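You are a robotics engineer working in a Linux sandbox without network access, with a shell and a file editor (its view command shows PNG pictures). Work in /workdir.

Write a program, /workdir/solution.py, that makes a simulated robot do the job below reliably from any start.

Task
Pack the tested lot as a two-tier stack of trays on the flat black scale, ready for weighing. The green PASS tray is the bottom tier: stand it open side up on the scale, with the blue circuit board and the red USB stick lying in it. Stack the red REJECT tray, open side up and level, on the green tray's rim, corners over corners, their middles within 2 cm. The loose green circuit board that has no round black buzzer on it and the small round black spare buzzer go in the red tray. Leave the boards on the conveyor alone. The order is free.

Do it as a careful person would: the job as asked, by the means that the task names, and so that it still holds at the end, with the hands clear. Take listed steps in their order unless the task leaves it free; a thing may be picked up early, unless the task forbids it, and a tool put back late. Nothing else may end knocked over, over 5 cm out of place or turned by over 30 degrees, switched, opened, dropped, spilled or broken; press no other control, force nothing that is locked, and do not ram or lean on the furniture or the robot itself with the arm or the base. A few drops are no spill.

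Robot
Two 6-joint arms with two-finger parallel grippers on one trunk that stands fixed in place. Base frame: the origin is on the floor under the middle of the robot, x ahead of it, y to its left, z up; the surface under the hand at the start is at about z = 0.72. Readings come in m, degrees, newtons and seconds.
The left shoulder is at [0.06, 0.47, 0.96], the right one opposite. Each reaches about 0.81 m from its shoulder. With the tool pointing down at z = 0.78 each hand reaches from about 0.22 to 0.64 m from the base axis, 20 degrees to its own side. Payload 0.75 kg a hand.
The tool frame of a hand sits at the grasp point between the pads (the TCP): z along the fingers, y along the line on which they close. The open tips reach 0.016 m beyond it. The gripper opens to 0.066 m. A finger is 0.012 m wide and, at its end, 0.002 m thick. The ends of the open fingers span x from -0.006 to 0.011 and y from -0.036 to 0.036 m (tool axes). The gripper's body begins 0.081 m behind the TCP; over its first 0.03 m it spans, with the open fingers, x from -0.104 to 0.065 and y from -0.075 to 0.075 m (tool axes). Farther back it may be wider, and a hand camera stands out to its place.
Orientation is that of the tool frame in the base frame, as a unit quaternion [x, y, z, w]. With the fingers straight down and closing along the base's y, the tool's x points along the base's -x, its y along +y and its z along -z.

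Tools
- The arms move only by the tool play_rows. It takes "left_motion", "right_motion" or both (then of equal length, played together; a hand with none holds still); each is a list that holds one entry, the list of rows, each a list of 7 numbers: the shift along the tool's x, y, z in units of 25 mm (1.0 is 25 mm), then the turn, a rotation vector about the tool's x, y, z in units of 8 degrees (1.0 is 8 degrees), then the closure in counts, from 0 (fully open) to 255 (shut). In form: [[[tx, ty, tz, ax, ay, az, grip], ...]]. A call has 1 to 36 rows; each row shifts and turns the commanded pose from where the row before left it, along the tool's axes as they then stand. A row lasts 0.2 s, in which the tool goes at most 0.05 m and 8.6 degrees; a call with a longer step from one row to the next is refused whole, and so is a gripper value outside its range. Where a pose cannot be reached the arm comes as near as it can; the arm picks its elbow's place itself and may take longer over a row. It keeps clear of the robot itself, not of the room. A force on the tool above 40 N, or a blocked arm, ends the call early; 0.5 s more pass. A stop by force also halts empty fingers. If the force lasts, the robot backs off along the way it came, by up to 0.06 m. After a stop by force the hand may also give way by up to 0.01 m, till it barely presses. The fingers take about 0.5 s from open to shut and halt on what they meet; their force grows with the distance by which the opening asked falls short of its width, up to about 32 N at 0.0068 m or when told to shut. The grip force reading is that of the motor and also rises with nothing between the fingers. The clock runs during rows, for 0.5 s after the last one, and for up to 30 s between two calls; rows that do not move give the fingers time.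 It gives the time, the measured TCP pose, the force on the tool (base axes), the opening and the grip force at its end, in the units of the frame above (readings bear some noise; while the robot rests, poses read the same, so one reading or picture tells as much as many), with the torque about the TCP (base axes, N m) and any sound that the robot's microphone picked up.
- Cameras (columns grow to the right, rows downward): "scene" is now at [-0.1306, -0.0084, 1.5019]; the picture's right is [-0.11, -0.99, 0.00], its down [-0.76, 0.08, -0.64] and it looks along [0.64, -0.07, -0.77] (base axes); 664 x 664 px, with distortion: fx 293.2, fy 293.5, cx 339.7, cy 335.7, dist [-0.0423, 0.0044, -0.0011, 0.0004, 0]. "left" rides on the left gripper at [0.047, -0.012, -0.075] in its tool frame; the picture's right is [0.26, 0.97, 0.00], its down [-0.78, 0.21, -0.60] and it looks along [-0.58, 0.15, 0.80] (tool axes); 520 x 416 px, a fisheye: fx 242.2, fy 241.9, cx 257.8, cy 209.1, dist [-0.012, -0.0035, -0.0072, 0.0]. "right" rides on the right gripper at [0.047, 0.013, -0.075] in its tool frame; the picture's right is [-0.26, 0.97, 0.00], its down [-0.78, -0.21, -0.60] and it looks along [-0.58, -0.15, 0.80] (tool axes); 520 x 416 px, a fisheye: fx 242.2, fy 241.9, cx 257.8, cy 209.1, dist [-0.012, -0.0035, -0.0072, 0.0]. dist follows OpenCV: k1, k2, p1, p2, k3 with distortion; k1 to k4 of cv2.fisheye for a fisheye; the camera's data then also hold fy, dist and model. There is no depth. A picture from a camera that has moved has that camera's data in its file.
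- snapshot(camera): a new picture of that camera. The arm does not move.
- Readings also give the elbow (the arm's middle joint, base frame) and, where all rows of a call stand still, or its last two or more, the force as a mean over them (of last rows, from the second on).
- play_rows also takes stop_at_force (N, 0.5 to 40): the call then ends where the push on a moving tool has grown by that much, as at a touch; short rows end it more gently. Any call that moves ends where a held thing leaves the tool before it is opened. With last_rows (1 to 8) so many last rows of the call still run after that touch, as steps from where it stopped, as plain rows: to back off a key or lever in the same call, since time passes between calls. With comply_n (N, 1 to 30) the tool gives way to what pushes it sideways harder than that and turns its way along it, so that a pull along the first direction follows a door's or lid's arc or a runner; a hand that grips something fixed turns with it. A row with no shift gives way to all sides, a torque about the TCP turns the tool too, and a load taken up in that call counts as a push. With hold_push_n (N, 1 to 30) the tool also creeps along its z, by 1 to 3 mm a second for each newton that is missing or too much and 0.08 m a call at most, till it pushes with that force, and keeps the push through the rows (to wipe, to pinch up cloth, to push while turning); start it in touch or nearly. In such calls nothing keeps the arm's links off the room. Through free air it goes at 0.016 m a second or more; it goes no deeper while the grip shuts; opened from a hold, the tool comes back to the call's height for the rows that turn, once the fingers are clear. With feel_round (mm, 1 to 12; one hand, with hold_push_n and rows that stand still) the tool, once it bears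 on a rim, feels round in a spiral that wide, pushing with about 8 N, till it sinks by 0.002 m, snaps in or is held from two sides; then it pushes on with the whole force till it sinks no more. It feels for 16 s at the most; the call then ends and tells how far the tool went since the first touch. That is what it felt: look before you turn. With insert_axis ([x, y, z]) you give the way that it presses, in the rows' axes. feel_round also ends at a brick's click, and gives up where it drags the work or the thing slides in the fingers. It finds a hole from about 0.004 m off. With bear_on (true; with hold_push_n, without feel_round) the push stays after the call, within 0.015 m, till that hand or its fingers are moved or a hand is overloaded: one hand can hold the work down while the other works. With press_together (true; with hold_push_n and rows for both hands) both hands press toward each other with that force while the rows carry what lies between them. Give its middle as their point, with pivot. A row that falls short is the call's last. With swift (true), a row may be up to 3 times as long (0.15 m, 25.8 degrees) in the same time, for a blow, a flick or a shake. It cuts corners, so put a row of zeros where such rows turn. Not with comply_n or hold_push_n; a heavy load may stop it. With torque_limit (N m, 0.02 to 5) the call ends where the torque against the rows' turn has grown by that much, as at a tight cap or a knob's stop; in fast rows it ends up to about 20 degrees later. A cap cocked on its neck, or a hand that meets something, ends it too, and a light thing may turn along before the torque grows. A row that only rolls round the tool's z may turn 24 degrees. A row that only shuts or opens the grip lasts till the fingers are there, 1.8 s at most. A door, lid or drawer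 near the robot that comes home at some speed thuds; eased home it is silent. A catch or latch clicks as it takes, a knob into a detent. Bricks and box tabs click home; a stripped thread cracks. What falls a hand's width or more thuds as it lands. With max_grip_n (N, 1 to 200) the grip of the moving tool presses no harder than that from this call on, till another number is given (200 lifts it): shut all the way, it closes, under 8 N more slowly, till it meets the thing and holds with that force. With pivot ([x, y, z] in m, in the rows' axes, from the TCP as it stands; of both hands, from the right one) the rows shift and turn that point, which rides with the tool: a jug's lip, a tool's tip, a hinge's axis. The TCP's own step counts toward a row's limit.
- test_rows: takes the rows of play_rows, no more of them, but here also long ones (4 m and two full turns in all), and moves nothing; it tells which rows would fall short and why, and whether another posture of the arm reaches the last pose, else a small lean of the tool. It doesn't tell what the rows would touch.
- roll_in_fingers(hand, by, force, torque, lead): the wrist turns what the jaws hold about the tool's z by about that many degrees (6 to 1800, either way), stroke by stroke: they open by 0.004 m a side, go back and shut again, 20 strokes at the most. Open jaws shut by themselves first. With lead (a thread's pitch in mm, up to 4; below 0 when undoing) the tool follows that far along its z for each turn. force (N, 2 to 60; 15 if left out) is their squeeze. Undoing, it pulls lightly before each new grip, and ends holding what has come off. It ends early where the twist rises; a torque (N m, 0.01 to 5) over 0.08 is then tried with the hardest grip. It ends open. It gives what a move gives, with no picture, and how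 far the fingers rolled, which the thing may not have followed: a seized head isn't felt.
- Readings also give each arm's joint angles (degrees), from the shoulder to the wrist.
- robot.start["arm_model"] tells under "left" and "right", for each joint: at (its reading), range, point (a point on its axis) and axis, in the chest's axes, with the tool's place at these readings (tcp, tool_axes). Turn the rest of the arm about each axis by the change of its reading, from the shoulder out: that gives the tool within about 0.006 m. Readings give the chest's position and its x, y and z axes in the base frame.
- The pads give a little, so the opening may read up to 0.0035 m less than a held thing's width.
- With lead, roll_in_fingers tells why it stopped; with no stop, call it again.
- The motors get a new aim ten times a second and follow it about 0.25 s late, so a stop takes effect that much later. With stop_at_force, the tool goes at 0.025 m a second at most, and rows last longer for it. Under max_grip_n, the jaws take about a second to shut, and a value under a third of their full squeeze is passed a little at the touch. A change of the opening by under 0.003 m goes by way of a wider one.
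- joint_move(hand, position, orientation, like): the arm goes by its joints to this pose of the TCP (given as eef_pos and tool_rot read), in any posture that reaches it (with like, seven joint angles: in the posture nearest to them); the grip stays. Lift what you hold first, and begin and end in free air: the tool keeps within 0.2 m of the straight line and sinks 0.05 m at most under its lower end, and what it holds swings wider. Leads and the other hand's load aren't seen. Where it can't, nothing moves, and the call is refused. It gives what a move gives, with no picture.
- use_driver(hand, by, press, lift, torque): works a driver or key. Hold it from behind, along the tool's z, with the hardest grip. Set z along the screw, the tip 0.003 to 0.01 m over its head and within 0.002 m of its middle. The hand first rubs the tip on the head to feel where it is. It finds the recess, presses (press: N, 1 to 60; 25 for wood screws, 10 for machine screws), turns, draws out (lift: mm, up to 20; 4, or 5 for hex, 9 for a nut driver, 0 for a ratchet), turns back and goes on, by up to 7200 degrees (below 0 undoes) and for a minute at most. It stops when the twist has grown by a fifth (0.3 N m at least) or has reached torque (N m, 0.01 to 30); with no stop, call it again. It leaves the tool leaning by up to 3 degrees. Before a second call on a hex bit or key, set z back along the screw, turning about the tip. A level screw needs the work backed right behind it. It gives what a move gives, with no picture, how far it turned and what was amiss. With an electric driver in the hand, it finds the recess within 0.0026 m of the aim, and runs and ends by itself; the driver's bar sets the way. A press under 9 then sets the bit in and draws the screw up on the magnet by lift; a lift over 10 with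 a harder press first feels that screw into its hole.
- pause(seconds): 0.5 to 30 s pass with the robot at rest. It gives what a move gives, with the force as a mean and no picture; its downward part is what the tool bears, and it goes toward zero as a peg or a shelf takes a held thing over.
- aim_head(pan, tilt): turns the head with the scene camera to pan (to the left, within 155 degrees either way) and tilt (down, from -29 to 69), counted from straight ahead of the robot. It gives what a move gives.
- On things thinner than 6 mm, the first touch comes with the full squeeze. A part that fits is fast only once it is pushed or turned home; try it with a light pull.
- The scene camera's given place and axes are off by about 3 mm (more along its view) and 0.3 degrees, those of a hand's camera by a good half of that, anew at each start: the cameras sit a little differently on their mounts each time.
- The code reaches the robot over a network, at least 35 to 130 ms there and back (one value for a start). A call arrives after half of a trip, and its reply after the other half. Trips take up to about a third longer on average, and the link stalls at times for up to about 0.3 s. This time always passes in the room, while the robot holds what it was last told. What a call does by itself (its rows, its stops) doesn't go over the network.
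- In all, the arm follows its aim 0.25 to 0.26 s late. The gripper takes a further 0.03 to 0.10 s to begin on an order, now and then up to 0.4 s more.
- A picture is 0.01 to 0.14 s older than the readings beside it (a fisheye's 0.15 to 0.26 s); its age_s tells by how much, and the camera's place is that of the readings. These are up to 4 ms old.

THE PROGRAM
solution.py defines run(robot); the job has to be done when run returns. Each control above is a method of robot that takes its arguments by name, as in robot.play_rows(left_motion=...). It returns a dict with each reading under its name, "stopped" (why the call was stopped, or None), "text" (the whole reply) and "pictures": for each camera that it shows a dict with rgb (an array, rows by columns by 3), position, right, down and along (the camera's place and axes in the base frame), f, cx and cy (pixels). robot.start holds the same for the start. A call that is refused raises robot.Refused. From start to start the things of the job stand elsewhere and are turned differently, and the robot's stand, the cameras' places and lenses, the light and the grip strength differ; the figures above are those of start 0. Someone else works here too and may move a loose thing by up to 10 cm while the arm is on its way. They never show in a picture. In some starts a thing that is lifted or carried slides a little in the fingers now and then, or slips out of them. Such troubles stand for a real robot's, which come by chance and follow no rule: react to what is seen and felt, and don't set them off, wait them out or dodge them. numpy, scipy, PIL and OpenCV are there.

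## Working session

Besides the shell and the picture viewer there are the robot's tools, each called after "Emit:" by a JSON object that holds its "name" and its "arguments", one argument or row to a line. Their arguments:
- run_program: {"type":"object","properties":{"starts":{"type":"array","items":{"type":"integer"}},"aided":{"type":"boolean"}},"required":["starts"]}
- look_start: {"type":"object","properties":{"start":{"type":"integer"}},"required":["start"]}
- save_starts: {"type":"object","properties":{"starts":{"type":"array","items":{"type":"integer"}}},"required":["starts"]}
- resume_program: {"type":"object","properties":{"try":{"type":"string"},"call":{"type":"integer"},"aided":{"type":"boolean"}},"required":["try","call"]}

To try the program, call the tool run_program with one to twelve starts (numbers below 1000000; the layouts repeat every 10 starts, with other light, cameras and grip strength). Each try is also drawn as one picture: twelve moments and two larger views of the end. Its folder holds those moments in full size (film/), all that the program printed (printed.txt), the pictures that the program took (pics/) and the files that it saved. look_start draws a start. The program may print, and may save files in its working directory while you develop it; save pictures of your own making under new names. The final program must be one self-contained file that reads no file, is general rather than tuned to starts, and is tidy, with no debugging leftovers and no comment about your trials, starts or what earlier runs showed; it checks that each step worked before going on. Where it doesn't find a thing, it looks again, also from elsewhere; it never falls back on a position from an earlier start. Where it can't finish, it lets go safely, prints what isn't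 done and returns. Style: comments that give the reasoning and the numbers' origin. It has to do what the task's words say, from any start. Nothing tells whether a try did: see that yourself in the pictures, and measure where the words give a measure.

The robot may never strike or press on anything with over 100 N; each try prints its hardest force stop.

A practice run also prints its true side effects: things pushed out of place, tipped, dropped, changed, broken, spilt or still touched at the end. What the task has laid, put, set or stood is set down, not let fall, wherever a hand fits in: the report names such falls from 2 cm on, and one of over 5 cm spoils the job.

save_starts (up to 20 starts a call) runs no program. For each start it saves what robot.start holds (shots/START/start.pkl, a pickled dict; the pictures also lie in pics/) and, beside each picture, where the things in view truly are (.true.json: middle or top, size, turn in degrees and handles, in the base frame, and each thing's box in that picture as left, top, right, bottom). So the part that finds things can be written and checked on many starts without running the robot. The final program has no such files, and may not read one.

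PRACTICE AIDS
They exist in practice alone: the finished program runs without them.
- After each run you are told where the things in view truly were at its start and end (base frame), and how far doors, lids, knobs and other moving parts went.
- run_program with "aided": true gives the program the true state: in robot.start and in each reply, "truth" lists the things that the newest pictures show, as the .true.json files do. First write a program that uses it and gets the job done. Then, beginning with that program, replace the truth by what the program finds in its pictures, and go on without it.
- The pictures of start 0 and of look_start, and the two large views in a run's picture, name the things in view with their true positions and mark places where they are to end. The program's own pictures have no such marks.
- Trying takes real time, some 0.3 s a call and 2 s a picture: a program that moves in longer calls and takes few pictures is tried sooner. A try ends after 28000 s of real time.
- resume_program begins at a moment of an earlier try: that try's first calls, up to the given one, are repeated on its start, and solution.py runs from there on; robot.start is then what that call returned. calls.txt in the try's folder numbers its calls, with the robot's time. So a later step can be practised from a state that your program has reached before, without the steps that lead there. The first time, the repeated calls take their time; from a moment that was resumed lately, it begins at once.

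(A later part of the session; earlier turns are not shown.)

Emit:
{"name": "run_program", "arguments": {
  "starts": [90,91,92,93,94,95,96,97,98,99],
  "aided": true
}}

```text
start 90: the program ran to its end; ended at 462 s after 229 calls; force stops 0; side effects: none; picture: runs/022_start90/film.png
truly, at the start (base frame, m): pass tray middle [0.38, 0.102, 0.737], turned -90.0 degrees; kitchen scale pan top [0.428, -0.098, 0.738], turned -90.0 degrees; circuit board middle [0.546, 0.141, 0.727], turned -89.0 degrees; pass tray top [0.38, 0.102, 0.723], turned -90.0 degrees; usb stick middle [0.474, -0.226, 0.724], turned 5.0 degrees; reject tray middle [0.378, -0.402, 0.737], turned -90.0 degrees; circuit board without a buzzer middle [0.337, 0.368, 0.726], turned -82.0 degrees; reject tray top [0.378, -0.402, 0.723], turned -90.0 degrees; spare buzzer middle [0.612, -0.239, 0.725], turned -11.0 degrees; kitchen scale tare button middle [0.324, -0.153, 0.739], slid to -0.0 (shut 0.0, open 0.002); kitchen scale middle [0.41, -0.098, 0.729], turned -90.0 degrees; black stop button middle [0.6, 0.33, 0.779], slid to -0.0 (shut 0.0, open 0.005); number five board carrier middle [0.63, -0.048, 0.733], turned 0.0 degrees; green start button middle [0.6, 0.39, 0.779], slid to -0.0 (shut 0.0, open 0.005); red emergency stop middle [0.695, 0.335, 0.799], slid to 0.0 (shut 0.0, open 0.008); left second amplifier lead middle [0.791, 0.133, 0.846]
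truly, at the end (base frame, m): pass tray middle [0.419, -0.095, 0.755], turned -88.0 degrees; kitchen scale pan top [0.428, -0.098, 0.738], turned -90.0 degrees; pass tray top [0.419, -0.095, 0.741], turned -88.0 degrees; reject tray middle [0.418, -0.097, 0.79], turned 91.0 degrees; circuit board without a buzzer middle [0.417, -0.082, 0.783], turned 1.0 degrees; reject tray top [0.418, -0.097, 0.776], turned 91.0 degrees; spare buzzer middle [0.444, -0.144, 0.782], turned -69.0 degrees; kitchen scale tare button middle [0.324, -0.153, 0.739], slid to -0.0 (shut 0.0, open 0.002); station selector middle [0.6, 0.455, 0.784], turned to 60.0 degrees (shut 0.0, open 120.0); green start button middle [0.6, 0.39, 0.779], slid to -0.0 (shut 0.0, open 0.005); speed dial middle [0.6, 0.525, 0.784], turned to 60.0 degrees (shut 0.0, open 120.0); black stop button middle [0.6, 0.33, 0.779], slid to -0.0 (shut 0.0, open 0.005); kitchen scale middle [0.41, -0.098, 0.729], turned -90.0 degrees; direction switch middle [0.6, 0.595, 0.784], turned to 90.0 degrees (shut 0.0, open 90.0)
truly, parts that move: kitchen scale tare button slides from 0 (shut) to 2 (open) mm: -0 at the start, -0 to -0 on the way, -0 at the end; black stop button slides from 0 (shut) to 5 (open) mm: -0 at the start, -0 to -0 on the way, -0 at the end; green start button slides from 0 (shut) to 5 (open) mm: -0 at the start, -0 to -0 on the way, -0 at the end; red emergency stop slides from 0 (shut) to 8 (open) mm: 0 at the start, 0 to 0 on the way, 0 at the end; station selector turns from 0 (shut) to 120 (open) degrees: 60 at the start, 60 to 60 on the way, 60 at the end; speed dial turns from 0 (shut) to 120 (open) degrees: 60 at the start, 60 to 60 on the way, 60 at the end; direction switch turns from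 0 (shut) to 90 (open) degrees: 90 at the start, 90 to 90 on the way, 90 at the end; right near clamp jaw slides from 0 (shut) to 60 (open) mm: 0.3 at the start, 0.3 to 0.3 on the way, 0.3 at the end

start 91: the program ran to its end; ended at 497 s after 233 calls; force stops 0; side effects: none; picture: runs/022_start91/film.png
truly, at the start (base frame, m): pass tray middle [0.354, 0.275, 0.737], turned -91.0 degrees; kitchen scale pan top [0.428, 0.056, 0.738], turned -90.0 degrees; circuit board middle [0.486, 0.192, 0.727], turned 86.0 degrees; pass tray top [0.354, 0.275, 0.723], turned -91.0 degrees; usb stick middle [0.46, -0.325, 0.724], turned -70.0 degrees; reject tray middle [0.35, -0.175, 0.737], turned -90.0 degrees; circuit board without a buzzer middle [0.341, 0.479, 0.726], turned 156.0 degrees; reject tray top [0.35, -0.175, 0.723], turned -90.0 degrees; spare buzzer middle [0.465, -0.251, 0.725], turned -47.0 degrees; kitchen scale tare button middle [0.324, 0.001, 0.739], slid to -0.0 (shut 0.0, open 0.002); kitchen scale middle [0.41, 0.056, 0.729], turned -90.0 degrees; black stop button middle [0.6, 0.33, 0.779], slid to -0.0 (shut 0.0, open 0.005); green start button middle [0.6, 0.39, 0.779], slid to -0.0 (shut 0.0, open 0.005); number five board carrier middle [0.63, 0.106, 0.733], turned 0.0 degrees; red emergency stop middle [0.695, 0.335, 0.799], slid to 0.0 (shut 0.0, open 0.008); station selector middle [0.6, 0.455, 0.784], turned to 60.0 degrees (shut 0.0, open 120.0)
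truly, at the end (base frame, m): pass tray middle [0.425, 0.054, 0.755], turned -93.0 degrees; kitchen scale pan top [0.428, 0.056, 0.738], turned -90.0 degrees; pass tray top [0.425, 0.054, 0.741], turned -93.0 degrees; reject tray middle [0.425, 0.054, 0.79], turned -94.0 degrees; circuit board without a buzzer middle [0.43, 0.057, 0.783], turned -179.0 degrees; reject tray top [0.425, 0.054, 0.776], turned -94.0 degrees; spare buzzer middle [0.394, 0.005, 0.782], turned 2.0 degrees; station selector middle [0.6, 0.455, 0.784], turned to 60.0 degrees (shut 0.0, open 120.0); green start button middle [0.6, 0.39, 0.779], slid to -0.0 (shut 0.0, open 0.005); speed dial middle [0.6, 0.525, 0.784], turned to 60.0 degrees (shut 0.0, open 120.0); black stop button middle [0.6, 0.33, 0.779], slid to -0.0 (shut 0.0, open 0.005); direction switch middle [0.6, 0.595, 0.784], turned to 90.0 degrees (shut 0.0, open 90.0)
truly, parts that move: kitchen scale tare button slides from 0 (shut) to 2 (open) mm: -0 at the start, -0 to -0 on the way, -0 at the end; black stop button slides from 0 (shut) to 5 (open) mm: -0 at the start, -0 to -0 on the way, -0 at the end; green start button slides from 0 (shut) to 5 (open) mm: -0 at the start, -0 to -0 on the way, -0 at the end; red emergency stop slides from 0 (shut) to 8 (open) mm: 0 at the start, 0 to 0 on the way, 0 at the end; station selector turns from 0 (shut) to 120 (open) degrees: 60 at the start, 60 to 60 on the way, 60 at the end; speed dial turns from 0 (shut) to 120 (open) degrees: 60 at the start, 60 to 60 on the way, 60 at the end; direction switch turns from 0 (shut) to 90 (open) degrees: 90 at the start, 90 to 90 on the way, 90 at the end; main switch turns from 0 (shut) to 90 (open) degrees: 90 at the start, 90 to 90 on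 the way, 90 at the end

start 92: the program ran to its end; ended at 484 s after 232 calls; force stops 0; side effects: none; picture: runs/022_start92/film.png
truly, at the start (base frame, m): pass tray middle [0.294, 0.134, 0.737], turned -89.0 degrees; kitchen scale pan top [0.378, -0.082, 0.738], turned -90.0 degrees; circuit board middle [0.457, 0.101, 0.727], turned 148.0 degrees; pass tray top [0.294, 0.134, 0.723], turned -89.0 degrees; usb stick middle [0.575, -0.283, 0.724], turned -105.0 degrees; reject tray middle [0.365, -0.406, 0.737], turned -90.0 degrees; circuit board without a buzzer middle [0.407, 0.346, 0.726], turned -90.0 degrees; reject tray top [0.365, -0.406, 0.723], turned -90.0 degrees; spare buzzer middle [0.565, -0.17, 0.725], turned -38.0 degrees; black stop button middle [0.55, 0.28, 0.779], slid to -0.0 (shut 0.0, open 0.005); green start button middle [0.55, 0.34, 0.779], slid to -0.0 (shut 0.0, open 0.005); kitchen scale tare button middle [0.274, -0.137, 0.739], slid to -0.0 (shut 0.0, open 0.002); kitchen scale middle [0.36, -0.082, 0.729], turned -90.0 degrees; red emergency stop middle [0.645, 0.285, 0.799], slid to 0.0 (shut 0.0, open 0.008); station selector middle [0.55, 0.405, 0.784], turned to 60.0 degrees (shut 0.0, open 120.0); left switch lead middle [0.724, 0.217, 0.853]
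truly, at the end (base frame, m): pass tray middle [0.373, -0.083, 0.755], turned -90.0 degrees; kitchen scale pan top [0.378, -0.082, 0.738], turned -90.0 degrees; pass tray top [0.373, -0.083, 0.741], turned -90.0 degrees; reject tray middle [0.375, -0.082, 0.79], turned 91.0 degrees; circuit board without a buzzer middle [0.377, -0.074, 0.783], turned 179.0 degrees; reject tray top [0.375, -0.082, 0.776], turned 91.0 degrees; spare buzzer middle [0.401, -0.131, 0.782], turned -68.0 degrees; station selector middle [0.55, 0.405, 0.784], turned to 60.0 degrees (shut 0.0, open 120.0); speed dial middle [0.55, 0.475, 0.784], turned to 60.0 degrees (shut 0.0, open 120.0); direction switch middle [0.55, 0.545, 0.784], turned to 90.0 degrees (shut 0.0, open 90.0); kitchen scale tare button middle [0.274, -0.137, 0.739], slid to -0.0 (shut 0.0, open 0.002); green start button middle [0.55, 0.34, 0.779], slid to -0.0 (shut 0.0, open 0.005); black stop button middle [0.55, 0.28, 0.779], slid to -0.0 (shut 0.0, open 0.005); kitchen scale middle [0.36, -0.082, 0.729], turned -90.0 degrees; red emergency stop middle [0.645, 0.285, 0.799], slid to 0.0 (shut 0.0, open 0.008); blue spot switch middle [0.645, 0.615, 0.784], turned to 90.0 degrees (shut 0.0, open 90.0)
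truly, parts that move: black stop button slides from 0 (shut) to 5 (open) mm: -0 at the start, -0 to -0 on the way, -0 at the end; green start button slides from 0 (shut) to 5 (open) mm: -0 at the start, -0 to -0 on the way, -0 at the end; kitchen scale tare button slides from 0 (shut) to 2 (open) mm: -0 at the start, -0 to -0 on the way, -0 at the end; red emergency stop slides from 0 (shut) to 8 (open) mm: 0 at the start, 0 to 0 on the way, 0 at the end; station selector turns from 0 (shut) to 120 (open) degrees: 60 at the start, 60 to 60 on the way, 60 at the end; speed dial turns from 0 (shut) to 120 (open) degrees: 60 at the start, 60 to 60 on the way, 60 at the end; direction switch turns from 0 (shut) to 90 (open) degrees: 90 at the start, 90 to 90 on the way, 90 at the end; main switch turns from 0 (shut) to 90 (open) degrees: 90 at the start, 90 to 90 on the way, 90 at the end
Trying again, as the USB stick is not where it was seen.

start 93: the program ran to its end; ended at 504 s after 239 calls; force stops 0; side effects: none; picture: runs/022_start93/film.png
truly, at the start (base frame, m): pass tray middle [0.294, 0.219, 0.737], turned 76.0 degrees; kitchen scale pan top [0.378, 0.023, 0.738], turned -90.0 degrees; circuit board middle [0.45, 0.228, 0.727], turned 155.0 degrees; pass tray top [0.294, 0.219, 0.723], turned 76.0 degrees; usb stick middle [0.375, -0.301, 0.724], turned 65.0 degrees; reject tray middle [0.3, -0.158, 0.737], turned -90.0 degrees; circuit board without a buzzer middle [0.392, 0.421, 0.726], turned -134.0 degrees; reject tray top [0.3, -0.158, 0.723], turned -90.0 degrees; black stop button middle [0.55, 0.28, 0.779], slid to -0.0 (shut 0.0, open 0.005); green start button middle [0.55, 0.34, 0.779], slid to -0.0 (shut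 0.0, open 0.005); kitchen scale tare button middle [0.274, -0.032, 0.739], slid to -0.0 (shut 0.0, open 0.002); station selector middle [0.55, 0.405, 0.784], turned to 60.0 degrees (shut 0.0, open 120.0); kitchen scale middle [0.36, 0.023, 0.729], turned -90.0 degrees; red emergency stop middle [0.645, 0.285, 0.799], slid to 0.0 (shut 0.0, open 0.008); speed dial middle [0.55, 0.475, 0.784], turned to 60.0 degrees (shut 0.0, open 120.0); left switch lead middle [0.724, 0.217, 0.853]
truly, at the end (base frame, m): pass tray middle [0.386, -0.015, 0.755], turned -1.0 degrees; kitchen scale pan top [0.378, 0.023, 0.738], turned -90.0 degrees; circuit board middle [0.368, -0.016, 0.749], turned 89.0 degrees; pass tray top [0.386, -0.015, 0.741], turned -1.0 degrees; reject tray middle [0.386, -0.014, 0.79], turned 179.0 degrees; circuit board without a buzzer middle [0.376, -0.014, 0.783], turned 88.0 degrees; reject tray top [0.386, -0.014, 0.776], turned 179.0 degrees; spare buzzer middle [0.437, 0.014, 0.782], turned 45.0 degrees; station selector middle [0.55, 0.405, 0.784], turned to 60.0 degrees (shut 0.0, open 120.0); speed dial middle [0.55, 0.475, 0.784], turned to 60.0 degrees (shut 0.0, open 120.0); direction switch middle [0.55, 0.545, 0.784], turned to 90.0 degrees (shut 0.0, open 90.0); green start button middle [0.55, 0.34, 0.779], slid to -0.0 (shut 0.0, open 0.005); black stop button middle [0.55, 0.28, 0.779], slid to -0.0 (shut 0.0, open 0.005); main switch middle [0.55, 0.615, 0.784], turned to 90.0 degrees (shut 0.0, open 90.0); red emergency stop middle [0.645, 0.285, 0.799], slid to 0.0 (shut 0.0, open 0.008); kitchen scale tare button middle [0.274, -0.032, 0.739], slid to -0.0 (shut 0.0, open 0.002)
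truly, parts that move: black stop button slides from 0 (shut) to 5 (open) mm: -0 at the start, -0 to -0 on the way, -0 at the end; green start button slides from 0 (shut) to 5 (open) mm: -0 at the start, -0 to -0 on the way, -0 at the end; kitchen scale tare button slides from 0 (shut) to 2 (open) mm: -0 at the start, -0 to -0 on the way, -0 at the end; station selector turns from 0 (shut) to 120 (open) degrees: 60 at the start, 60 to 60 on the way, 60 at the end; red emergency stop slides from 0 (shut) to 8 (open) mm: 0 at the start, 0 to 0 on the way, 0 at the end; speed dial turns from 0 (shut) to 120 (open) degrees: 60 at the start, 60 to 60 on the way, 60 at the end; direction switch turns from 0 (shut) to 90 (open) degrees: 90 at the start, 90 to 90 on the way, 90 at the end; main switch turns from 0 (shut) to 90 (open) degrees: 90 at the start, 90 to 90 on the way, 90 at the end

start 94: the program ran to its end; ended at 726 s after 371 calls; force stops 0; side effects: none; picture: runs/022_start94/film.png
truly, at the start (base frame, m): pass tray middle [0.38, 0.154, 0.737], turned -90.0 degrees; kitchen scale pan top [0.428, -0.046, 0.738], turned -90.0 degrees; circuit board middle [0.495, 0.171, 0.727], turned 0.0 degrees; pass tray top [0.38, 0.154, 0.723], turned -90.0 degrees; usb stick middle [0.571, -0.342, 0.724], turned 155.0 degrees; reject tray middle [0.36, -0.314, 0.737], turned -90.0 degrees; circuit board without a buzzer middle [0.414, 0.321, 0.726], turned 144.0 degrees; reject tray top [0.36, -0.314, 0.723], turned -90.0 degrees; spare buzzer middle [0.55, -0.109, 0.725], turned -87.0 degrees; kitchen scale tare button middle [0.324, -0.101, 0.739], slid to -0.0 (shut 0.0, open 0.002); kitchen scale middle [0.41, -0.046, 0.729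], turned -90.0 degrees; black stop button middle [0.6, 0.33, 0.779], slid to -0.0 (shut 0.0, open 0.005); green start button middle [0.6, 0.39, 0.779], slid to -0.0 (shut 0.0, open 0.005); red emergency stop middle [0.695, 0.335, 0.799], slid to 0.0 (shut 0.0, open 0.008); number five board carrier middle [0.63, 0.004, 0.733], turned 0.0 degrees; station selector middle [0.6, 0.455, 0.784], turned to 60.0 degrees (shut 0.0, open 120.0)
truly, at the end (base frame, m): pass tray middle [0.439, -0.124, 0.755], turned -93.0 degrees; kitchen scale pan top [0.428, -0.046, 0.738], turned -90.0 degrees; circuit board middle [0.453, 0.028, 0.745], turned -169.0 degrees; pass tray top [0.439, -0.124, 0.741], turned -93.0 degrees; usb stick middle [0.463, -0.189, 0.746], turned 170.0 degrees; reject tray middle [0.36, -0.314, 0.737], turned -90.0 degrees; circuit board without a buzzer middle [0.414, 0.321, 0.726], turned 144.0 degrees; reject tray top [0.36, -0.314, 0.723], turned -90.0 degrees; kitchen scale tare button middle [0.324, -0.101, 0.739], slid to -0.0 (shut 0.0, open 0.002); station selector middle [0.6, 0.455, 0.784], turned to 60.0 degrees (shut 0.0, open 120.0); green start button middle [0.6, 0.39, 0.779], slid to -0.0 (shut 0.0, open 0.005); speed dial middle [0.6, 0.525, 0.784], turned to 60.0 degrees (shut 0.0, open 120.0); black stop button middle [0.6, 0.33, 0.779], slid to -0.0 (shut 0.0, open 0.005); direction switch middle [0.6, 0.595, 0.784], turned to 90.0 degrees (shut 0.0, open 90.0); kitchen scale middle [0.41, -0.046, 0.729], turned -90.0 degrees; main switch middle [0.6, 0.665, 0.784], turned to 90.0 degrees (shut 0.0, open 90.0)
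truly, parts that move: kitchen scale tare button slides from 0 (shut) to 2 (open) mm: -0 at the start, -0 to -0 on the way, -0 at the end; black stop button slides from 0 (shut) to 5 (open) mm: -0 at the start, -0 to -0 on the way, -0 at the end; green start button slides from 0 (shut) to 5 (open) mm: -0 at the start, -0 to -0 on the way, -0 at the end; red emergency stop slides from 0 (shut) to 8 (open) mm: 0 at the start, 0 to 0 on the way, 0 at the end; station selector turns from 0 (shut) to 120 (open) degrees: 60 at the start, 60 to 60 on the way, 60 at the end; speed dial turns from 0 (shut) to 120 (open) degrees: 60 at the start, 60 to 60 on the way, 60 at the end; direction switch turns from 0 (shut) to 90 (open) degrees: 90 at the start, 90 to 90 on the way, 90 at the end; main switch turns from 0 (shut) to 90 (open) degrees: 90 at the start, 90 to 90 on the way, 90 at the end
Trying again, as a move was stopped in row 14 (left hand): the held thing left the tool; the commanded pose is now the measured one.
Trying again, as the right hand met nothing where it should.
Trying again, as the right hand met nothing where it should.
Trying again, as the right hand met nothing where it should.
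Trying again, as the right hand met nothing where it should.
Trying again, as the right hand met nothing where it should.
Not done: putting the green tray on the scale.
Not done: putting the blue board in the green tray.
Not done: putting the red tray on the green tray.
Not done: putting the buzzer in the red tray.
Not done: putting the green board in the red tray.

start 95: the program ran to its end; ended at 423 s after 211 calls; force stops 0; side effects: none; picture: runs/022_start95/film.png
truly, at the start (base frame, m): pass tray middle [0.304, 0.098, 0.737], turned -175.0 degrees; kitchen scale pan top [0.378, -0.09, 0.738], turned -90.0 degrees; circuit board middle [0.526, 0.157, 0.727], turned 90.0 degrees; pass tray top [0.304, 0.098, 0.723], turned -175.0 degrees; usb stick middle [0.496, -0.336, 0.724], turned -40.0 degrees; reject tray middle [0.331, -0.336, 0.737], turned -90.0 degrees; circuit board without a buzzer middle [0.305, 0.235, 0.726], turned -52.0 degrees; reject tray top [0.331, -0.336, 0.723], turned -90.0 degrees; spare buzzer middle [0.45, -0.24, 0.725], turned 177.0 degrees; right switch lead middle [0.724, -0.233, 0.853]; right cylinder cable middle [0.732, -0.191, 0.851]; right fibre loop middle [0.74, -0.29, 0.829]; kitchen scale middle [0.36, -0.09, 0.729], turned -90.0 degrees; right second amplifier lead middle [0.742, -0.384, 0.822]; black stop button middle [0.55, 0.33, 0.779], slid to -0.0 (shut 0.0, open 0.005); kitchen scale tare button middle [0.274, -0.145, 0.739], slid to -0.0 (shut 0.0, open 0.002)
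truly, at the end (base frame, m): pass tray middle [0.373, -0.093, 0.755], turned -90.0 degrees; kitchen scale pan top [0.378, -0.09, 0.738], turned -90.0 degrees; pass tray top [0.373, -0.093, 0.741], turned -90.0 degrees; reject tray middle [0.374, -0.092, 0.79], turned -90.0 degrees; circuit board without a buzzer middle [0.375, -0.083, 0.783], turned -1.0 degrees; reject tray top [0.374, -0.092, 0.776], turned -90.0 degrees; spare buzzer middle [0.345, -0.139, 0.782], turned -125.0 degrees; station selector middle [0.55, 0.455, 0.784], turned to 60.0 degrees (shut 0.0, open 120.0); kitchen scale tare button middle [0.274, -0.145, 0.739], slid to -0.0 (shut 0.0, open 0.002); green start button middle [0.55, 0.39, 0.779], slid to -0.0 (shut 0.0, open 0.005); speed dial middle [0.55, 0.525, 0.784], turned to 60.0 degrees (shut 0.0, open 120.0); black stop button middle [0.55, 0.33, 0.779], slid to -0.0 (shut 0.0, open 0.005); kitchen scale middle [0.36, -0.09, 0.729], turned -90.0 degrees; main switch middle [0.55, 0.665, 0.784], turned to 90.0 degrees (shut 0.0, open 90.0); red emergency stop middle [0.645, 0.335, 0.799], slid to 0.0 (shut 0.0, open 0.008)
truly, parts that move: black stop button slides from 0 (shut) to 5 (open) mm: -0 at the start, -0 to -0 on the way, -0 at the end; kitchen scale tare button slides from 0 (shut) to 2 (open) mm: -0 at the start, -0 to -0 on the way, -0 at the end; station selector turns from 0 (shut) to 120 (open) degrees: 60 at the start, 60 to 60 on the way, 60 at the end; green start button slides from 0 (shut) to 5 (open) mm: -0 at the start, -0 to -0 on the way, -0 at the end; speed dial turns from 0 (shut) to 120 (open) degrees: 60 at the start, 60 to 60 on the way, 60 at the end; direction switch turns from 0 (shut) to 90 (open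) degrees: 90 at the start, 90 to 90 on the way, 90 at the end; red emergency stop slides from 0 (shut) to 8 (open) mm: 0 at the start, 0 to 0 on the way, 0 at the end; right near clamp jaw slides from 0 (shut) to 60 (open) mm: 0.3 at the start, 0.3 to 0.3 on the way, 0.3 at the end

start 96: the program ran to its end; ended at 443 s after 222 calls; force stops 0; side effects: none; picture: runs/022_start96/film.png
truly, at the start (base frame, m): pass tray middle [0.383, 0.231, 0.737], turned 100.0 degrees; kitchen scale pan top [0.428, 0.041, 0.738], turned -90.0 degrees; circuit board middle [0.546, 0.221, 0.727], turned 145.0 degrees; pass tray top [0.383, 0.231, 0.723], turned 100.0 degrees; usb stick middle [0.52, -0.351, 0.724], turned -8.0 degrees; reject tray middle [0.377, -0.272, 0.737], turned -90.0 degrees; circuit board without a buzzer middle [0.473, 0.396, 0.726], turned -7.0 degrees; reject tray top [0.377, -0.272, 0.723], turned -90.0 degrees; spare buzzer middle [0.526, -0.144, 0.725], turned 100.0 degrees; kitchen scale tare button middle [0.324, -0.014, 0.739], slid to -0.0 (shut 0.0, open 0.002); kitchen scale middle [0.41, 0.041, 0.729], turned -90.0 degrees; black stop button middle [0.6, 0.33, 0.779], slid to -0.0 (shut 0.0, open 0.005); green start button middle [0.6, 0.39, 0.779], slid to -0.0 (shut 0.0, open 0.005); station selector middle [0.6, 0.455, 0.784], turned to 60.0 degrees (shut 0.0, open 120.0); number five board carrier middle [0.63, 0.091, 0.733], turned 0.0 degrees; red emergency stop middle [0.695, 0.335, 0.799], slid to 0.0 (shut 0.0, open 0.008)
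truly, at the end (base frame, m): pass tray middle [0.42, 0.037, 0.755], turned 90.0 degrees; kitchen scale pan top [0.428, 0.041, 0.738], turned -90.0 degrees; pass tray top [0.42, 0.037, 0.741], turned 90.0 degrees; reject tray middle [0.418, 0.037, 0.79], turned -90.0 degrees; circuit board without a buzzer middle [0.419, 0.047, 0.783], turned 0.0 degrees; reject tray top [0.418, 0.037, 0.776], turned -90.0 degrees; spare buzzer middle [0.392, -0.014, 0.782], turned 130.0 degrees; station selector middle [0.6, 0.455, 0.784], turned to 60.0 degrees (shut 0.0, open 120.0); green start button middle [0.6, 0.39, 0.779], slid to -0.0 (shut 0.0, open 0.005); speed dial middle [0.6, 0.525, 0.784], turned to 60.0 degrees (shut 0.0, open 120.0); black stop button middle [0.6, 0.33, 0.779], slid to -0.0 (shut 0.0, open 0.005); kitchen scale tare button middle [0.324, -0.014, 0.739], slid to -0.0 (shut 0.0, open 0.002); red emergency stop middle [0.695, 0.335, 0.799], slid to 0.0 (shut 0.0, open 0.008)
truly, parts that move: kitchen scale tare button slides from 0 (shut) to 2 (open) mm: -0 at the start, -0 to -0 on the way, -0 at the end; black stop button slides from 0 (shut) to 5 (open) mm: -0 at the start, -0 to -0 on the way, -0 at the end; green start button slides from 0 (shut) to 5 (open) mm: -0 at the start, -0 to -0 on the way, -0 at the end; station selector turns from 0 (shut) to 120 (open) degrees: 60 at the start, 60 to 60 on the way, 60 at the end; red emergency stop slides from 0 (shut) to 8 (open) mm: 0 at the start, 0 to 0 on the way, 0 at the end; speed dial turns from 0 (shut) to 120 (open) degrees: 60 at the start, 60 to 60 on the way, 60 at the end; direction switch turns from 0 (shut) to 90 (open) degrees: 90 at the start, 90 to 90 on the way, 90 at the end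; main switch turns from 0 (shut) to 90 (open) degrees: 90 at the start, 90 to 90 on the way, 90 at the end

start 97: the program ran to its end; ended at 470 s after 249 calls; force stops 0; side effects: none; picture: runs/022_start97/film.png
truly, at the start (base frame, m): pass tray middle [0.363, 0.213, 0.737], turned -174.0 degrees; kitchen scale pan top [0.378, -0.116, 0.738], turned -90.0 degrees; circuit board middle [0.468, 0.099, 0.727], turned 90.0 degrees; pass tray top [0.363, 0.213, 0.723], turned -174.0 degrees; usb stick middle [0.514, -0.249, 0.724], turned -29.0 degrees; reject tray middle [0.346, -0.367, 0.737], turned -90.0 degrees; circuit board without a buzzer middle [0.368, 0.357, 0.726], turned 174.0 degrees; reject tray top [0.346, -0.367, 0.723], turned -90.0 degrees; spare buzzer middle [0.462, -0.26, 0.725], turned 29.0 degrees; black stop button middle [0.55, 0.28, 0.779], slid to -0.0 (shut 0.0, open 0.005); kitchen scale tare button middle [0.274, -0.171, 0.739], slid to -0.0 (shut 0.0, open 0.002); kitchen scale middle [0.36, -0.116, 0.729], turned -90.0 degrees; green start button middle [0.55, 0.34, 0.779], slid to -0.0 (shut 0.0, open 0.005); red emergency stop middle [0.645, 0.285, 0.799], slid to 0.0 (shut 0.0, open 0.008); station selector middle [0.55, 0.405, 0.784], turned to 60.0 degrees (shut 0.0, open 120.0); left switch lead middle [0.724, 0.217, 0.853]
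truly, at the end (base frame, m): pass tray middle [0.376, -0.108, 0.755], turned 91.0 degrees; kitchen scale pan top [0.378, -0.116, 0.738], turned -90.0 degrees; pass tray top [0.376, -0.108, 0.741], turned 91.0 degrees; reject tray middle [0.369, -0.11, 0.79], turned 89.0 degrees; circuit board without a buzzer middle [0.373, -0.104, 0.783], turned 178.0 degrees; reject tray top [0.369, -0.11, 0.776], turned 89.0 degrees; spare buzzer middle [0.34, -0.161, 0.782], turned 88.0 degrees; kitchen scale tare button middle [0.274, -0.171, 0.739], slid to -0.0 (shut 0.0, open 0.002); station selector middle [0.55, 0.405, 0.784], turned to 60.0 degrees (shut 0.0, open 120.0); speed dial middle [0.55, 0.475, 0.784], turned to 60.0 degrees (shut 0.0, open 120.0); green start button middle [0.55, 0.34, 0.779], slid to -0.0 (shut 0.0, open 0.005); direction switch middle [0.55, 0.545, 0.784], turned to 90.0 degrees (shut 0.0, open 90.0); black stop button middle [0.55, 0.28, 0.779], slid to -0.0 (shut 0.0, open 0.005); kitchen scale middle [0.36, -0.116, 0.729], turned -90.0 degrees; red emergency stop middle [0.645, 0.285, 0.799], slid to 0.0 (shut 0.0, open 0.008); blue spot switch middle [0.645, 0.615, 0.784], turned to 90.0 degrees (shut 0.0, open 90.0)
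truly, parts that move: black stop button slides from 0 (shut) to 5 (open) mm: -0 at the start, -0 to -0 on the way, -0 at the end; kitchen scale tare button slides from 0 (shut) to 2 (open) mm: -0 at the start, -0 to -0 on the way, -0 at the end; green start button slides from 0 (shut) to 5 (open) mm: -0 at the start, -0 to -0 on the way, -0 at the end; red emergency stop slides from 0 (shut) to 8 (open) mm: 0 at the start, 0 to 0 on the way, 0 at the end; station selector turns from 0 (shut) to 120 (open) degrees: 60 at the start, 60 to 60 on the way, 60 at the end; speed dial turns from 0 (shut) to 120 (open) degrees: 60 at the start, 60 to 60 on the way, 60 at the end; direction switch turns from 0 (shut) to 90 (open) degrees: 90 at the start, 90 to 90 on the way, 90 at the end; right near clamp jaw slides from 0 (shut) to 60 (open) mm: 0.3 at the start, 0.3 to 0.3 on the way, 0.3 at the end

start 98: the program ran to its end; ended at 453 s after 226 calls; force stops 0; side effects: none; picture: runs/022_start98/film.png
truly, at the start (base frame, m): pass tray middle [0.298, 0.158, 0.737], turned 100.0 degrees; kitchen scale pan top [0.407, -0.05, 0.738], turned -90.0 degrees; circuit board middle [0.483, 0.155, 0.727], turned 113.0 degrees; pass tray top [0.298, 0.158, 0.723], turned 100.0 degrees; usb stick middle [0.465, -0.292, 0.724], turned -173.0 degrees; reject tray middle [0.299, -0.365, 0.737], turned -90.0 degrees; circuit board without a buzzer middle [0.455, 0.359, 0.726], turned -85.0 degrees; reject tray top [0.299, -0.365, 0.723], turned -90.0 degrees; black stop button middle [0.55, 0.28, 0.779], slid to -0.0 (shut 0.0, open 0.005); kitchen scale tare button middle [0.303, -0.105, 0.739], slid to -0.0 (shut 0.0, open 0.002); kitchen scale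 middle [0.389, -0.05, 0.729], turned -90.0 degrees; green start button middle [0.55, 0.34, 0.779], slid to -0.0 (shut 0.0, open 0.005); right switch lead middle [0.724, -0.283, 0.853]; right cylinder cable middle [0.732, -0.241, 0.851]; station selector middle [0.55, 0.405, 0.784], turned to 60.0 degrees (shut 0.0, open 120.0); red emergency stop middle [0.645, 0.285, 0.799], slid to 0.0 (shut 0.0, open 0.008)
truly, at the end (base frame, m): pass tray middle [0.389, -0.051, 0.755], turned 89.0 degrees; kitchen scale pan top [0.407, -0.05, 0.738], turned -90.0 degrees; pass tray top [0.389, -0.051, 0.741], turned 89.0 degrees; reject tray middle [0.389, -0.049, 0.79], turned 89.0 degrees; circuit board without a buzzer middle [0.388, -0.036, 0.783], turned 178.0 degrees; reject tray top [0.389, -0.049, 0.776], turned 89.0 degrees; spare buzzer middle [0.367, -0.097, 0.782], turned -159.0 degrees; speed dial middle [0.55, 0.475, 0.784], turned to 60.0 degrees (shut 0.0, open 120.0); station selector middle [0.55, 0.405, 0.784], turned to 60.0 degrees (shut 0.0, open 120.0); direction switch middle [0.55, 0.545, 0.784], turned to 90.0 degrees (shut 0.0, open 90.0); green start button middle [0.55, 0.34, 0.779], slid to -0.0 (shut 0.0, open 0.005); black stop button middle [0.55, 0.28, 0.779], slid to -0.0 (shut 0.0, open 0.005); kitchen scale tare button middle [0.303, -0.105, 0.739], slid to -0.0 (shut 0.0, open 0.002); red emergency stop middle [0.645, 0.285, 0.799], slid to 0.0 (shut 0.0, open 0.008); kitchen scale middle [0.389, -0.05, 0.729], turned -90.0 degrees; blue spot switch middle [0.645, 0.615, 0.784], turned to 90.0 degrees (shut 0.0, open 90.0)
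truly, parts that move: black stop button slides from 0 (shut) to 5 (open) mm: -0 at the start, -0 to -0 on the way, -0 at the end; kitchen scale tare button slides from 0 (shut) to 2 (open) mm: -0 at the start, -0 to -0 on the way, -0 at the end; green start button slides from 0 (shut) to 5 (open) mm: -0 at the start, -0 to -0 on the way, -0 at the end; station selector turns from 0 (shut) to 120 (open) degrees: 60 at the start, 60 to 60 on the way, 60 at the end; red emergency stop slides from 0 (shut) to 8 (open) mm: 0 at the start, 0 to 0 on the way, 0 at the end; speed dial turns from 0 (shut) to 120 (open) degrees: 60 at the start, 60 to 60 on the way, 60 at the end; direction switch turns from 0 (shut) to 90 (open) degrees: 90 at the start, 90 to 90 on the way, 90 at the end; main switch turns from 0 (shut) to 90 (open) degrees: 90 at the start, 90 to 90 on the way, 90 at the end

start 99: the program ran to its end; ended at 437 s after 216 calls; force stops 0; side effects: none; picture: runs/022_start99/film.png
truly, at the start (base frame, m): pass tray middle [0.347, 0.221, 0.737], turned -107.0 degrees; kitchen scale pan top [0.395, 0.0, 0.738], turned -90.0 degrees; circuit board middle [0.597, 0.196, 0.727], turned -130.0 degrees; pass tray top [0.347, 0.221, 0.723], turned -107.0 degrees; usb stick middle [0.568, -0.347, 0.724], turned 168.0 degrees; reject tray middle [0.36, -0.296, 0.737], turned -90.0 degrees; circuit board without a buzzer middle [0.477, 0.331, 0.726], turned 7.0 degrees; reject tray top [0.36, -0.296, 0.723], turned -90.0 degrees; spare buzzer middle [0.401, -0.111, 0.725], turned 0.0 degrees; black stop button middle [0.6, 0.33, 0.779], slid to -0.0 (shut 0.0, open 0.005); green start button middle [0.6, 0.39, 0.779], slid to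 -0.0 (shut 0.0, open 0.005); red emergency stop middle [0.695, 0.335, 0.799], slid to 0.0 (shut 0.0, open 0.008); station selector middle [0.6, 0.455, 0.784], turned to 60.0 degrees (shut 0.0, open 120.0); kitchen scale tare button middle [0.291, -0.055, 0.739], slid to -0.0 (shut 0.0, open 0.002); kitchen scale middle [0.377, 0.0, 0.729], turned -90.0 degrees; number five board carrier middle [0.597, 0.05, 0.733], turned 0.0 degrees
truly, at the end (base frame, m): pass tray middle [0.384, -0.003, 0.755], turned -92.0 degrees; kitchen scale pan top [0.395, 0.0, 0.738], turned -90.0 degrees; pass tray top [0.384, -0.003, 0.741], turned -92.0 degrees; reject tray middle [0.386, -0.001, 0.79], turned -92.0 degrees; circuit board without a buzzer middle [0.391, 0.009, 0.783], turned -1.0 degrees; reject tray top [0.386, -0.001, 0.776], turned -92.0 degrees; spare buzzer middle [0.411, -0.051, 0.782], turned -154.0 degrees; station selector middle [0.6, 0.455, 0.784], turned to 60.0 degrees (shut 0.0, open 120.0); green start button middle [0.6, 0.39, 0.779], slid to -0.0 (shut 0.0, open 0.005); speed dial middle [0.6, 0.525, 0.784], turned to 60.0 degrees (shut 0.0, open 120.0); black stop button middle [0.6, 0.33, 0.779], slid to -0.0 (shut 0.0, open 0.005); direction switch middle [0.6, 0.595, 0.784], turned to 90.0 degrees (shut 0.0, open 90.0); kitchen scale tare button middle [0.291, -0.055, 0.739], slid to -0.0 (shut 0.0, open 0.002)
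truly, parts that move: black stop button slides from 0 (shut) to 5 (open) mm: -0 at the start, -0 to -0 on the way, -0 at the end; green start button slides from 0 (shut) to 5 (open) mm: -0 at the start, -0 to -0 on the way, -0 at the end; red emergency stop slides from 0 (shut) to 8 (open) mm: 0 at the start, 0 to 0 on the way, 0 at the end; station selector turns from 0 (shut) to 120 (open) degrees: 60 at the start, 60 to 60 on the way, 60 at the end; kitchen scale tare button slides from 0 (shut) to 2 (open) mm: -0 at the start, -0 to -0 on the way, -0 at the end; speed dial turns from 0 (shut) to 120 (open) degrees: 60 at the start, 60 to 60 on the way, 60 at the end; direction switch turns from 0 (shut) to 90 (open) degrees: 90 at the start, 90 to 90 on the way, 90 at the end; main switch turns from 0 (shut) to 90 (open) degrees: 90 at the start, 90 to 90 on the way, 90 at the end
```

```bash
cd /workdir && grep -v "  refit" runs/022_start94/log.txt | cut -c1-200 | sed -n 14,62p
```

```text
[64] TRUE MOVE pass tray [ 2. -7.  0.] tilt 0
[64] see right green tray True  0.72 1.00 [0.5 0.6] err [-1.4  4.1 -0.   3.   0. ] shift [-1.4  5.  10. ] [5.  2.5 0.4]
[64] see right USB stick True  0.93 1.00 [3.  2.9] err [ 7.8  4.2 -1.1  3.3  0. ]
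[64] LAID USB stick green tray seat [-40.2 -11.8   3.  -88.7   0. ] true [ 39.2   4.6   4.  -89. ] tilt 0
[66] survey scale[8 5 0 0] green tray*[ 9  5  0 -1] red tray[10  0  0 -1] blue board[ 1  6  0 -1] green board[0 9 0 0] buzzer[12  5  0 87]
[66] PLAN blue board left lean 14 [-12.2 -24.2  22.4] spot [23.  0.]
[68] see left green tray True  0.95 1.00 [0.5 0.6] err [ 9.1  4.7 -0.  -0.6  0. ] shift [ 7.5  4.9 -2.3] [ 1.5 -0.8 -3.1]
[68] see left USB stick True  0.97 1.00 [2.9 2.8] err [16.6  3.6 -1.2 -0.1  0. ]
[72] see left blue board True  0.55 0.91 [0.8 1.5] err [10.4  1.3 -2.9  0.2  0. ]
[80] touch left over 8.5 hand-goal [ 2.3 -1.5  8.5 -0.3 -0.7  0.1] deficits [-0.9 -0.5  1.5  2.9]
[81] picked blue board gap 4.2
[83] STOPPED stopped in row 14 (left hand): the held thing left the tool; the commanded pose is now the measured one
[83] TROUBLE a move was stopped in row 14 (left hand): the held thing left the tool; the commanded pose is now the measured one
[88] TRUE MOVE pass tray [-21. -69.   0.] tilt 0
[88] TRUE MOVE usb stick [-22. -69.   0.] tilt 0
[88] survey scale[8 5 0 0] green tray[ 24  -2 -18   0] red tray[10  1  0  0] blue board[  0 -21   3   9] green board[0 9 0 2] buzzer[12  4  0 87]
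[88] PLAN green tray right lean -0 [-78.5  -1.   29. ] spot [12.  0.]
[91] see right green tray True  0.94 1.00 [1.4 0.5] err [ 23.8  -2.2 -18.   -0.2   0. ] shift [ 20.9  -2.7 -11.6] [ 5.5  2.3 -3.2]
[91] see right USB stick True  0.76 0.85 [3.  2.9] err [ 28.6  -4.2 -22.7   0.3   0. ]
[100] picked green tray gap 2.2
[118] TROUBLE the right hand met nothing where it should
[137] touch right over -12.7 hand-goal [  5.1   1.1 -10.5   0.5  -0.7  -0.3] deficits [-0.1 -1.6 -0.5  0.8 -0.2 -0.4  0.3 -0.9 -0.4 -0.1  0.3  1.8  3.1  3.8  3.9  5.5  8.9]
[142] survey scale[8 5 0 0] green tray[ 12   1 -18   2] red tray[10  1  0  0] blue board[ -1 -23   3   9] green board[0 9 0 2] buzzer[12  5  0 87]
[145] SOUGHT green tray None [ 25.7  -3.1 -17.2  -0.9   0.9] true tilt 0 z [0.738, 0.773]
[145] PLAN green tray right lean 14 [-78.5  -2.9  30.5] spot [12.  0.]
[149] see right green tray True ASTRAY 0.91 0.99 [0.5 0.7] err [ 27.9   0.4 -15.5   0.5   0. ] shift [ 20.9  -2.7 -11.6] [ 5.5  2.3 -3.2]
[157] picked green tray gap 2.3
[174] TROUBLE the right hand met nothing where it should
[193] TROUBLE the right hand met nothing where it should
[199] TRUE MOVE circuit board [3. 4. 0.] tilt 0
[199] survey scale[8 5 0 0] green tray[ 17  -6 -18   3] red tray[10  1  0  0] blue board[ -4 -27   3   9] green board[0 9 0 1] buzzer[11  4  0 87]
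[202] SOUGHT green tray None [ 25.6  -2.6 -17.2  -0.7   0.7] true tilt 0 z [0.738, 0.773]
[202] PLAN green tray right lean -0 [-78.5  -1.   29. ] spot [12.  0.]
[205] see right green tray True ASTRAY 0.95 1.00 [0.5 0.7] err [ 23.8  -2.3 -18.   -0.4   0. ] shift [ 20.9  -2.7 -11.6] [ 5.5  2.3 -3.2]
[214] picked green tray gap 3.1
[232] TROUBLE the right hand met nothing where it should
[250] TROUBLE the right hand met nothing where it should
[255] survey scale[8 5 0 0] green tray[ 20   5 -18   3] red tray[10  1  0  0] blue board[ -4 -28   3   9] green board[0 9 0 2] buzzer[12  4  0 87]
[260] SOUGHT green tray None [ 28.6   5.4 -13.3   1.4   1.8] true tilt 0 z [0.738, 0.773]
[260] PLAN green tray right lean -0 [-78.5   1.   29. ] spot [12.  0.]
[264] see right green tray True ASTRAY 0.90 0.99 [0.5 0.7] err [ 28.  -0. -16.   1.   0.] shift [ 20.9  -2.7 -11.6] [ 5.5  2.3 -3.2]
[272] picked green tray gap 3.1
[290] TROUBLE the right hand met nothing where it should
[308] TROUBLE the right hand met nothing where it should
[314] TRUE MOVE circuit board [4. 5. 0.] tilt 0
[314] survey scale[8 5 0 0] green tray[ 19  -1 -18  -1] red tray[10  1  0  0] blue board[ -8 -33   3   8] green board[0 8 0 1] buzzer[11  4  0 87]
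[319] SOUGHT green tray None [ 28.2   5.4 -13.2   1.2   1.8] true tilt 0 z [0.738, 0.773]
[319] PLAN green tray right lean -0 [-78.5  -1.   29. ] spot [12.  0.]
[322] see right green tray True ASTRAY 0.89 1.00 [0.7 0.7] err [ 22.5  -2.6 -18.5   0.2   0. ] shift [ 20.9  -2.7 -11.6] [ 5.5  2.3 -3.2]
```

```bash
cd /workdir && grep "survey\|LAID\|PLAN green tray\|TRUE MOVE\|SOUGHT" runs/022_start93/log.txt | cut -c1-200; echo; grep -A60 "PLAN red tray" runs/022_start97/log.txt | grep -v "  refit" | cut -c1-180 | grep -v "see "
```

```text
[6] survey scale None green tray[ 4 -1  0  0] red tray[3 2 0 0] blue board[-2  0  0 -1] green board[ 0 -6  0  0] USB stick[ 1 -4  0  0] buzzer[ 566 -116  720]
[9] SOUGHT scale None [-7.5 -1.6  0.   0.8  0. ] true tilt 0 z [0.72, 0.738]
[9] PLAN green tray left lean -0 [78.5 -1.  29. ] spot [12.  0.]
[31] LAID green tray None seat  true [ -1.  -2.  33. -89.] tilt 2
[34] survey scale[ 27 -24   0 -90] green tray[5 1 0 1] red tray[ 3  2  0 -1] blue board[-2  0  0 -1] green board[-1 -6  0  0] USB stick[ 1 -4  0  0] buzzer[  4   0   0 -47]
[34] PLAN green tray left lean -0 [-1.  58.5 29. ] spot [-12.   0.]
[58] LAID green tray None seat  true [ 21. -34.  54.  -1.] tilt 1
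[61] survey scale[ 28 -26   0 -90] green tray*[6 1 0 0] red tray[3 2 0 0] blue board[-2  0  0  0] green board[ 0 -6  0  0] USB stick[ 1 -4  0  0] buzzer[  0   0   0 -47]
[92] LAID USB stick green tray seat [46.6 -6.   3.  89.   0. ] true [44.  -0.2  4.  89. ] tilt 0
[94] survey scale[ 28 -26   0 -90] green tray*[6 1 0 0] red tray[3 2 0 0] blue board[-2  0  0 -1] green board[-1 -6  0  0] buzzer[  4   1   0 -47]
[131] LAID blue board green tray seat [-17.6  -0.9   3.   -0.2   0. ] true [-17.   -1.3   4.    0. ] tilt 0
[133] survey scale[ 28 -26   0 -90] green tray*[7 1 0 0] red tray[3 2 0 0] green board[ 0 -6  0  0] buzzer[  4   1   0 -47]
[167] survey scale[ 28 -26   0 -90] green tray*[7 2 0 0] red tray*[6 1 0 0] green board[ 0 -6  0  0] buzzer[  4   1   0 -47]
[200] LAID buzzer red tray seat [51.1 29.8  3.   0.   0. ] true [-50.5 -28.9   4.   46. ] tilt 0
[202] survey scale[ 28 -26   0 -90] green tray*[1 1 0 0] red tray*[6 2 0 0] green board[ 0 -6  0  0]
[237] LAID green board red tray seat [-10.6   0.2   3.   -0.9   0. ] true [10.   0.2  4.  -1. ] tilt 0
[239] survey scale[ 28 -26   0 -90] green tray*[6 0 0 0] red tray*[5 1 0 0]

[118] PLAN red tray right lean -0 [78.5 -1.  29. ] spot [0. 0.]
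[130] picked red tray gap 2.2
[135]    stack off [ 0.6 -0.8 18.5 -1.7  0.6 -0.3] true [ 1.  0. 18. -1.  0.] 1
[137]    stack off [-0.5  0.9 15.3 -0.3  0.5  0.4] true [ 0.  1. 14.  0.  0.] 1
[139]    stack off [ 2.1  0.7 11.2 -0.   0.4 -0.5] true [ 2.  1.  8. -1.  0.] 2
[147] touch right over 1.2 hand-goal [ 2.5  3.8  1.5  1.1 -0.5 -0.4] deficits [-1.8  2.5  1.4  2.9  3.1  5.1  7. ]
[148] TRUE MOVE pass tray [3. 4. 0.] tilt 0
[148] TRUE MOVE circuit board [2. 4. 0.] tilt 0
[148] TRUE MOVE usb stick [3. 5. 0.] tilt 0
[148]    stack off [ 3.   4.   2.8  0.7 -0.  -0.2] true [0. 0. 0. 0. 0.] 2
[156] touch right over 1.4 hand-goal [ 0.8  0.8  1.4  0.5 -0.5 -0.4] deficits [ 1.  -0.1 -0.4 -0.3  1.9  3.4]
[157]    stack off [ 0.1 -0.3  3.1  0.9 -0.5 -0.4] true [-3. -5.  0. -1.  0.] 2
[164] touch right over 2.0 hand-goal [ 1.   1.   2.1  0.2 -0.4  0.1] deficits [-0.9 -0.6  0.2  1.7  2.9]
[165]    stack off [-0.6 -0.6  2.2  0.1 -0.1  0.1] true [-3. -5.  0.  0.  0.] 2
[171]    stack off [-0.8  0.3 -0.8 -0.1  0.5 -0.1] true [-3. -4.  0.  0.  0.] 0
[171] STACKED [-0.3 -0.8 35.  -0.1  0. ] true [-4.  3. 35.  0.] tilt 0
[173] stands True [0]
[173] survey scale[-3  6  0  1] green tray*[-2  1  0  0] red tray*[0 5 0 0] green board[-8  3  0  0] buzzer[ -4   8   0 -29]
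[173] PLAN buzzer right lean -14 [ 4.8 -0.  17. ] spot [ 50. -27.]
[190] touch right over -1.1 hand-goal [ 1.4  1.  -0.9  0.1 -0.1  0.1] deficits [-1.1 -0.   0.6  1.6  0.1 -0.1  1.   3.5]
[191] picked buzzer gap 11.6
[205] touch right over -2.5 hand-goal [ 0.1 -0.2 -2.2  0.1  0.   0.2] deficits [ 1.  -0.8 -0.7  1.4  1.1  0.8  0.9  3.2  5.5]
[210] LAID buzzer red tray seat [ 53.6 -29.3   3.  -30.    0. ] true [-51.5  28.1   4.   -1. ] tilt 0
[212] stands True [0]
[212] survey scale[-3  6  0  1] green tray*[-6  1  0 -1] red tray*[1 5 0 1] green board[-9  3  0  0]
[212] PLAN green board left lean -21 [16.7 24.2 22.1] spot [-8.7  0. ]
[229] touch left over 1.8 hand-goal [ 2.9 -1.3  1.9 -0.5 -1.1 -1. ] deficits [-0.1  0.   0.2  0.3  1.   1.5  3.3  5.4]
[230] picked green board gap 4.3
[242] touch left over -0.5 hand-goal [-0.  -1.  -0.4 -0.3 -0.2 -0.4] deficits [ 1.8 -0.9  0.9 -1.3 -1.3  1.2  2.5]
[247] LAID green board red tray seat [-6.   3.4  3.  -1.4  0. ] true [ 6.1 -3.9  4.  -1. ] tilt 0
```

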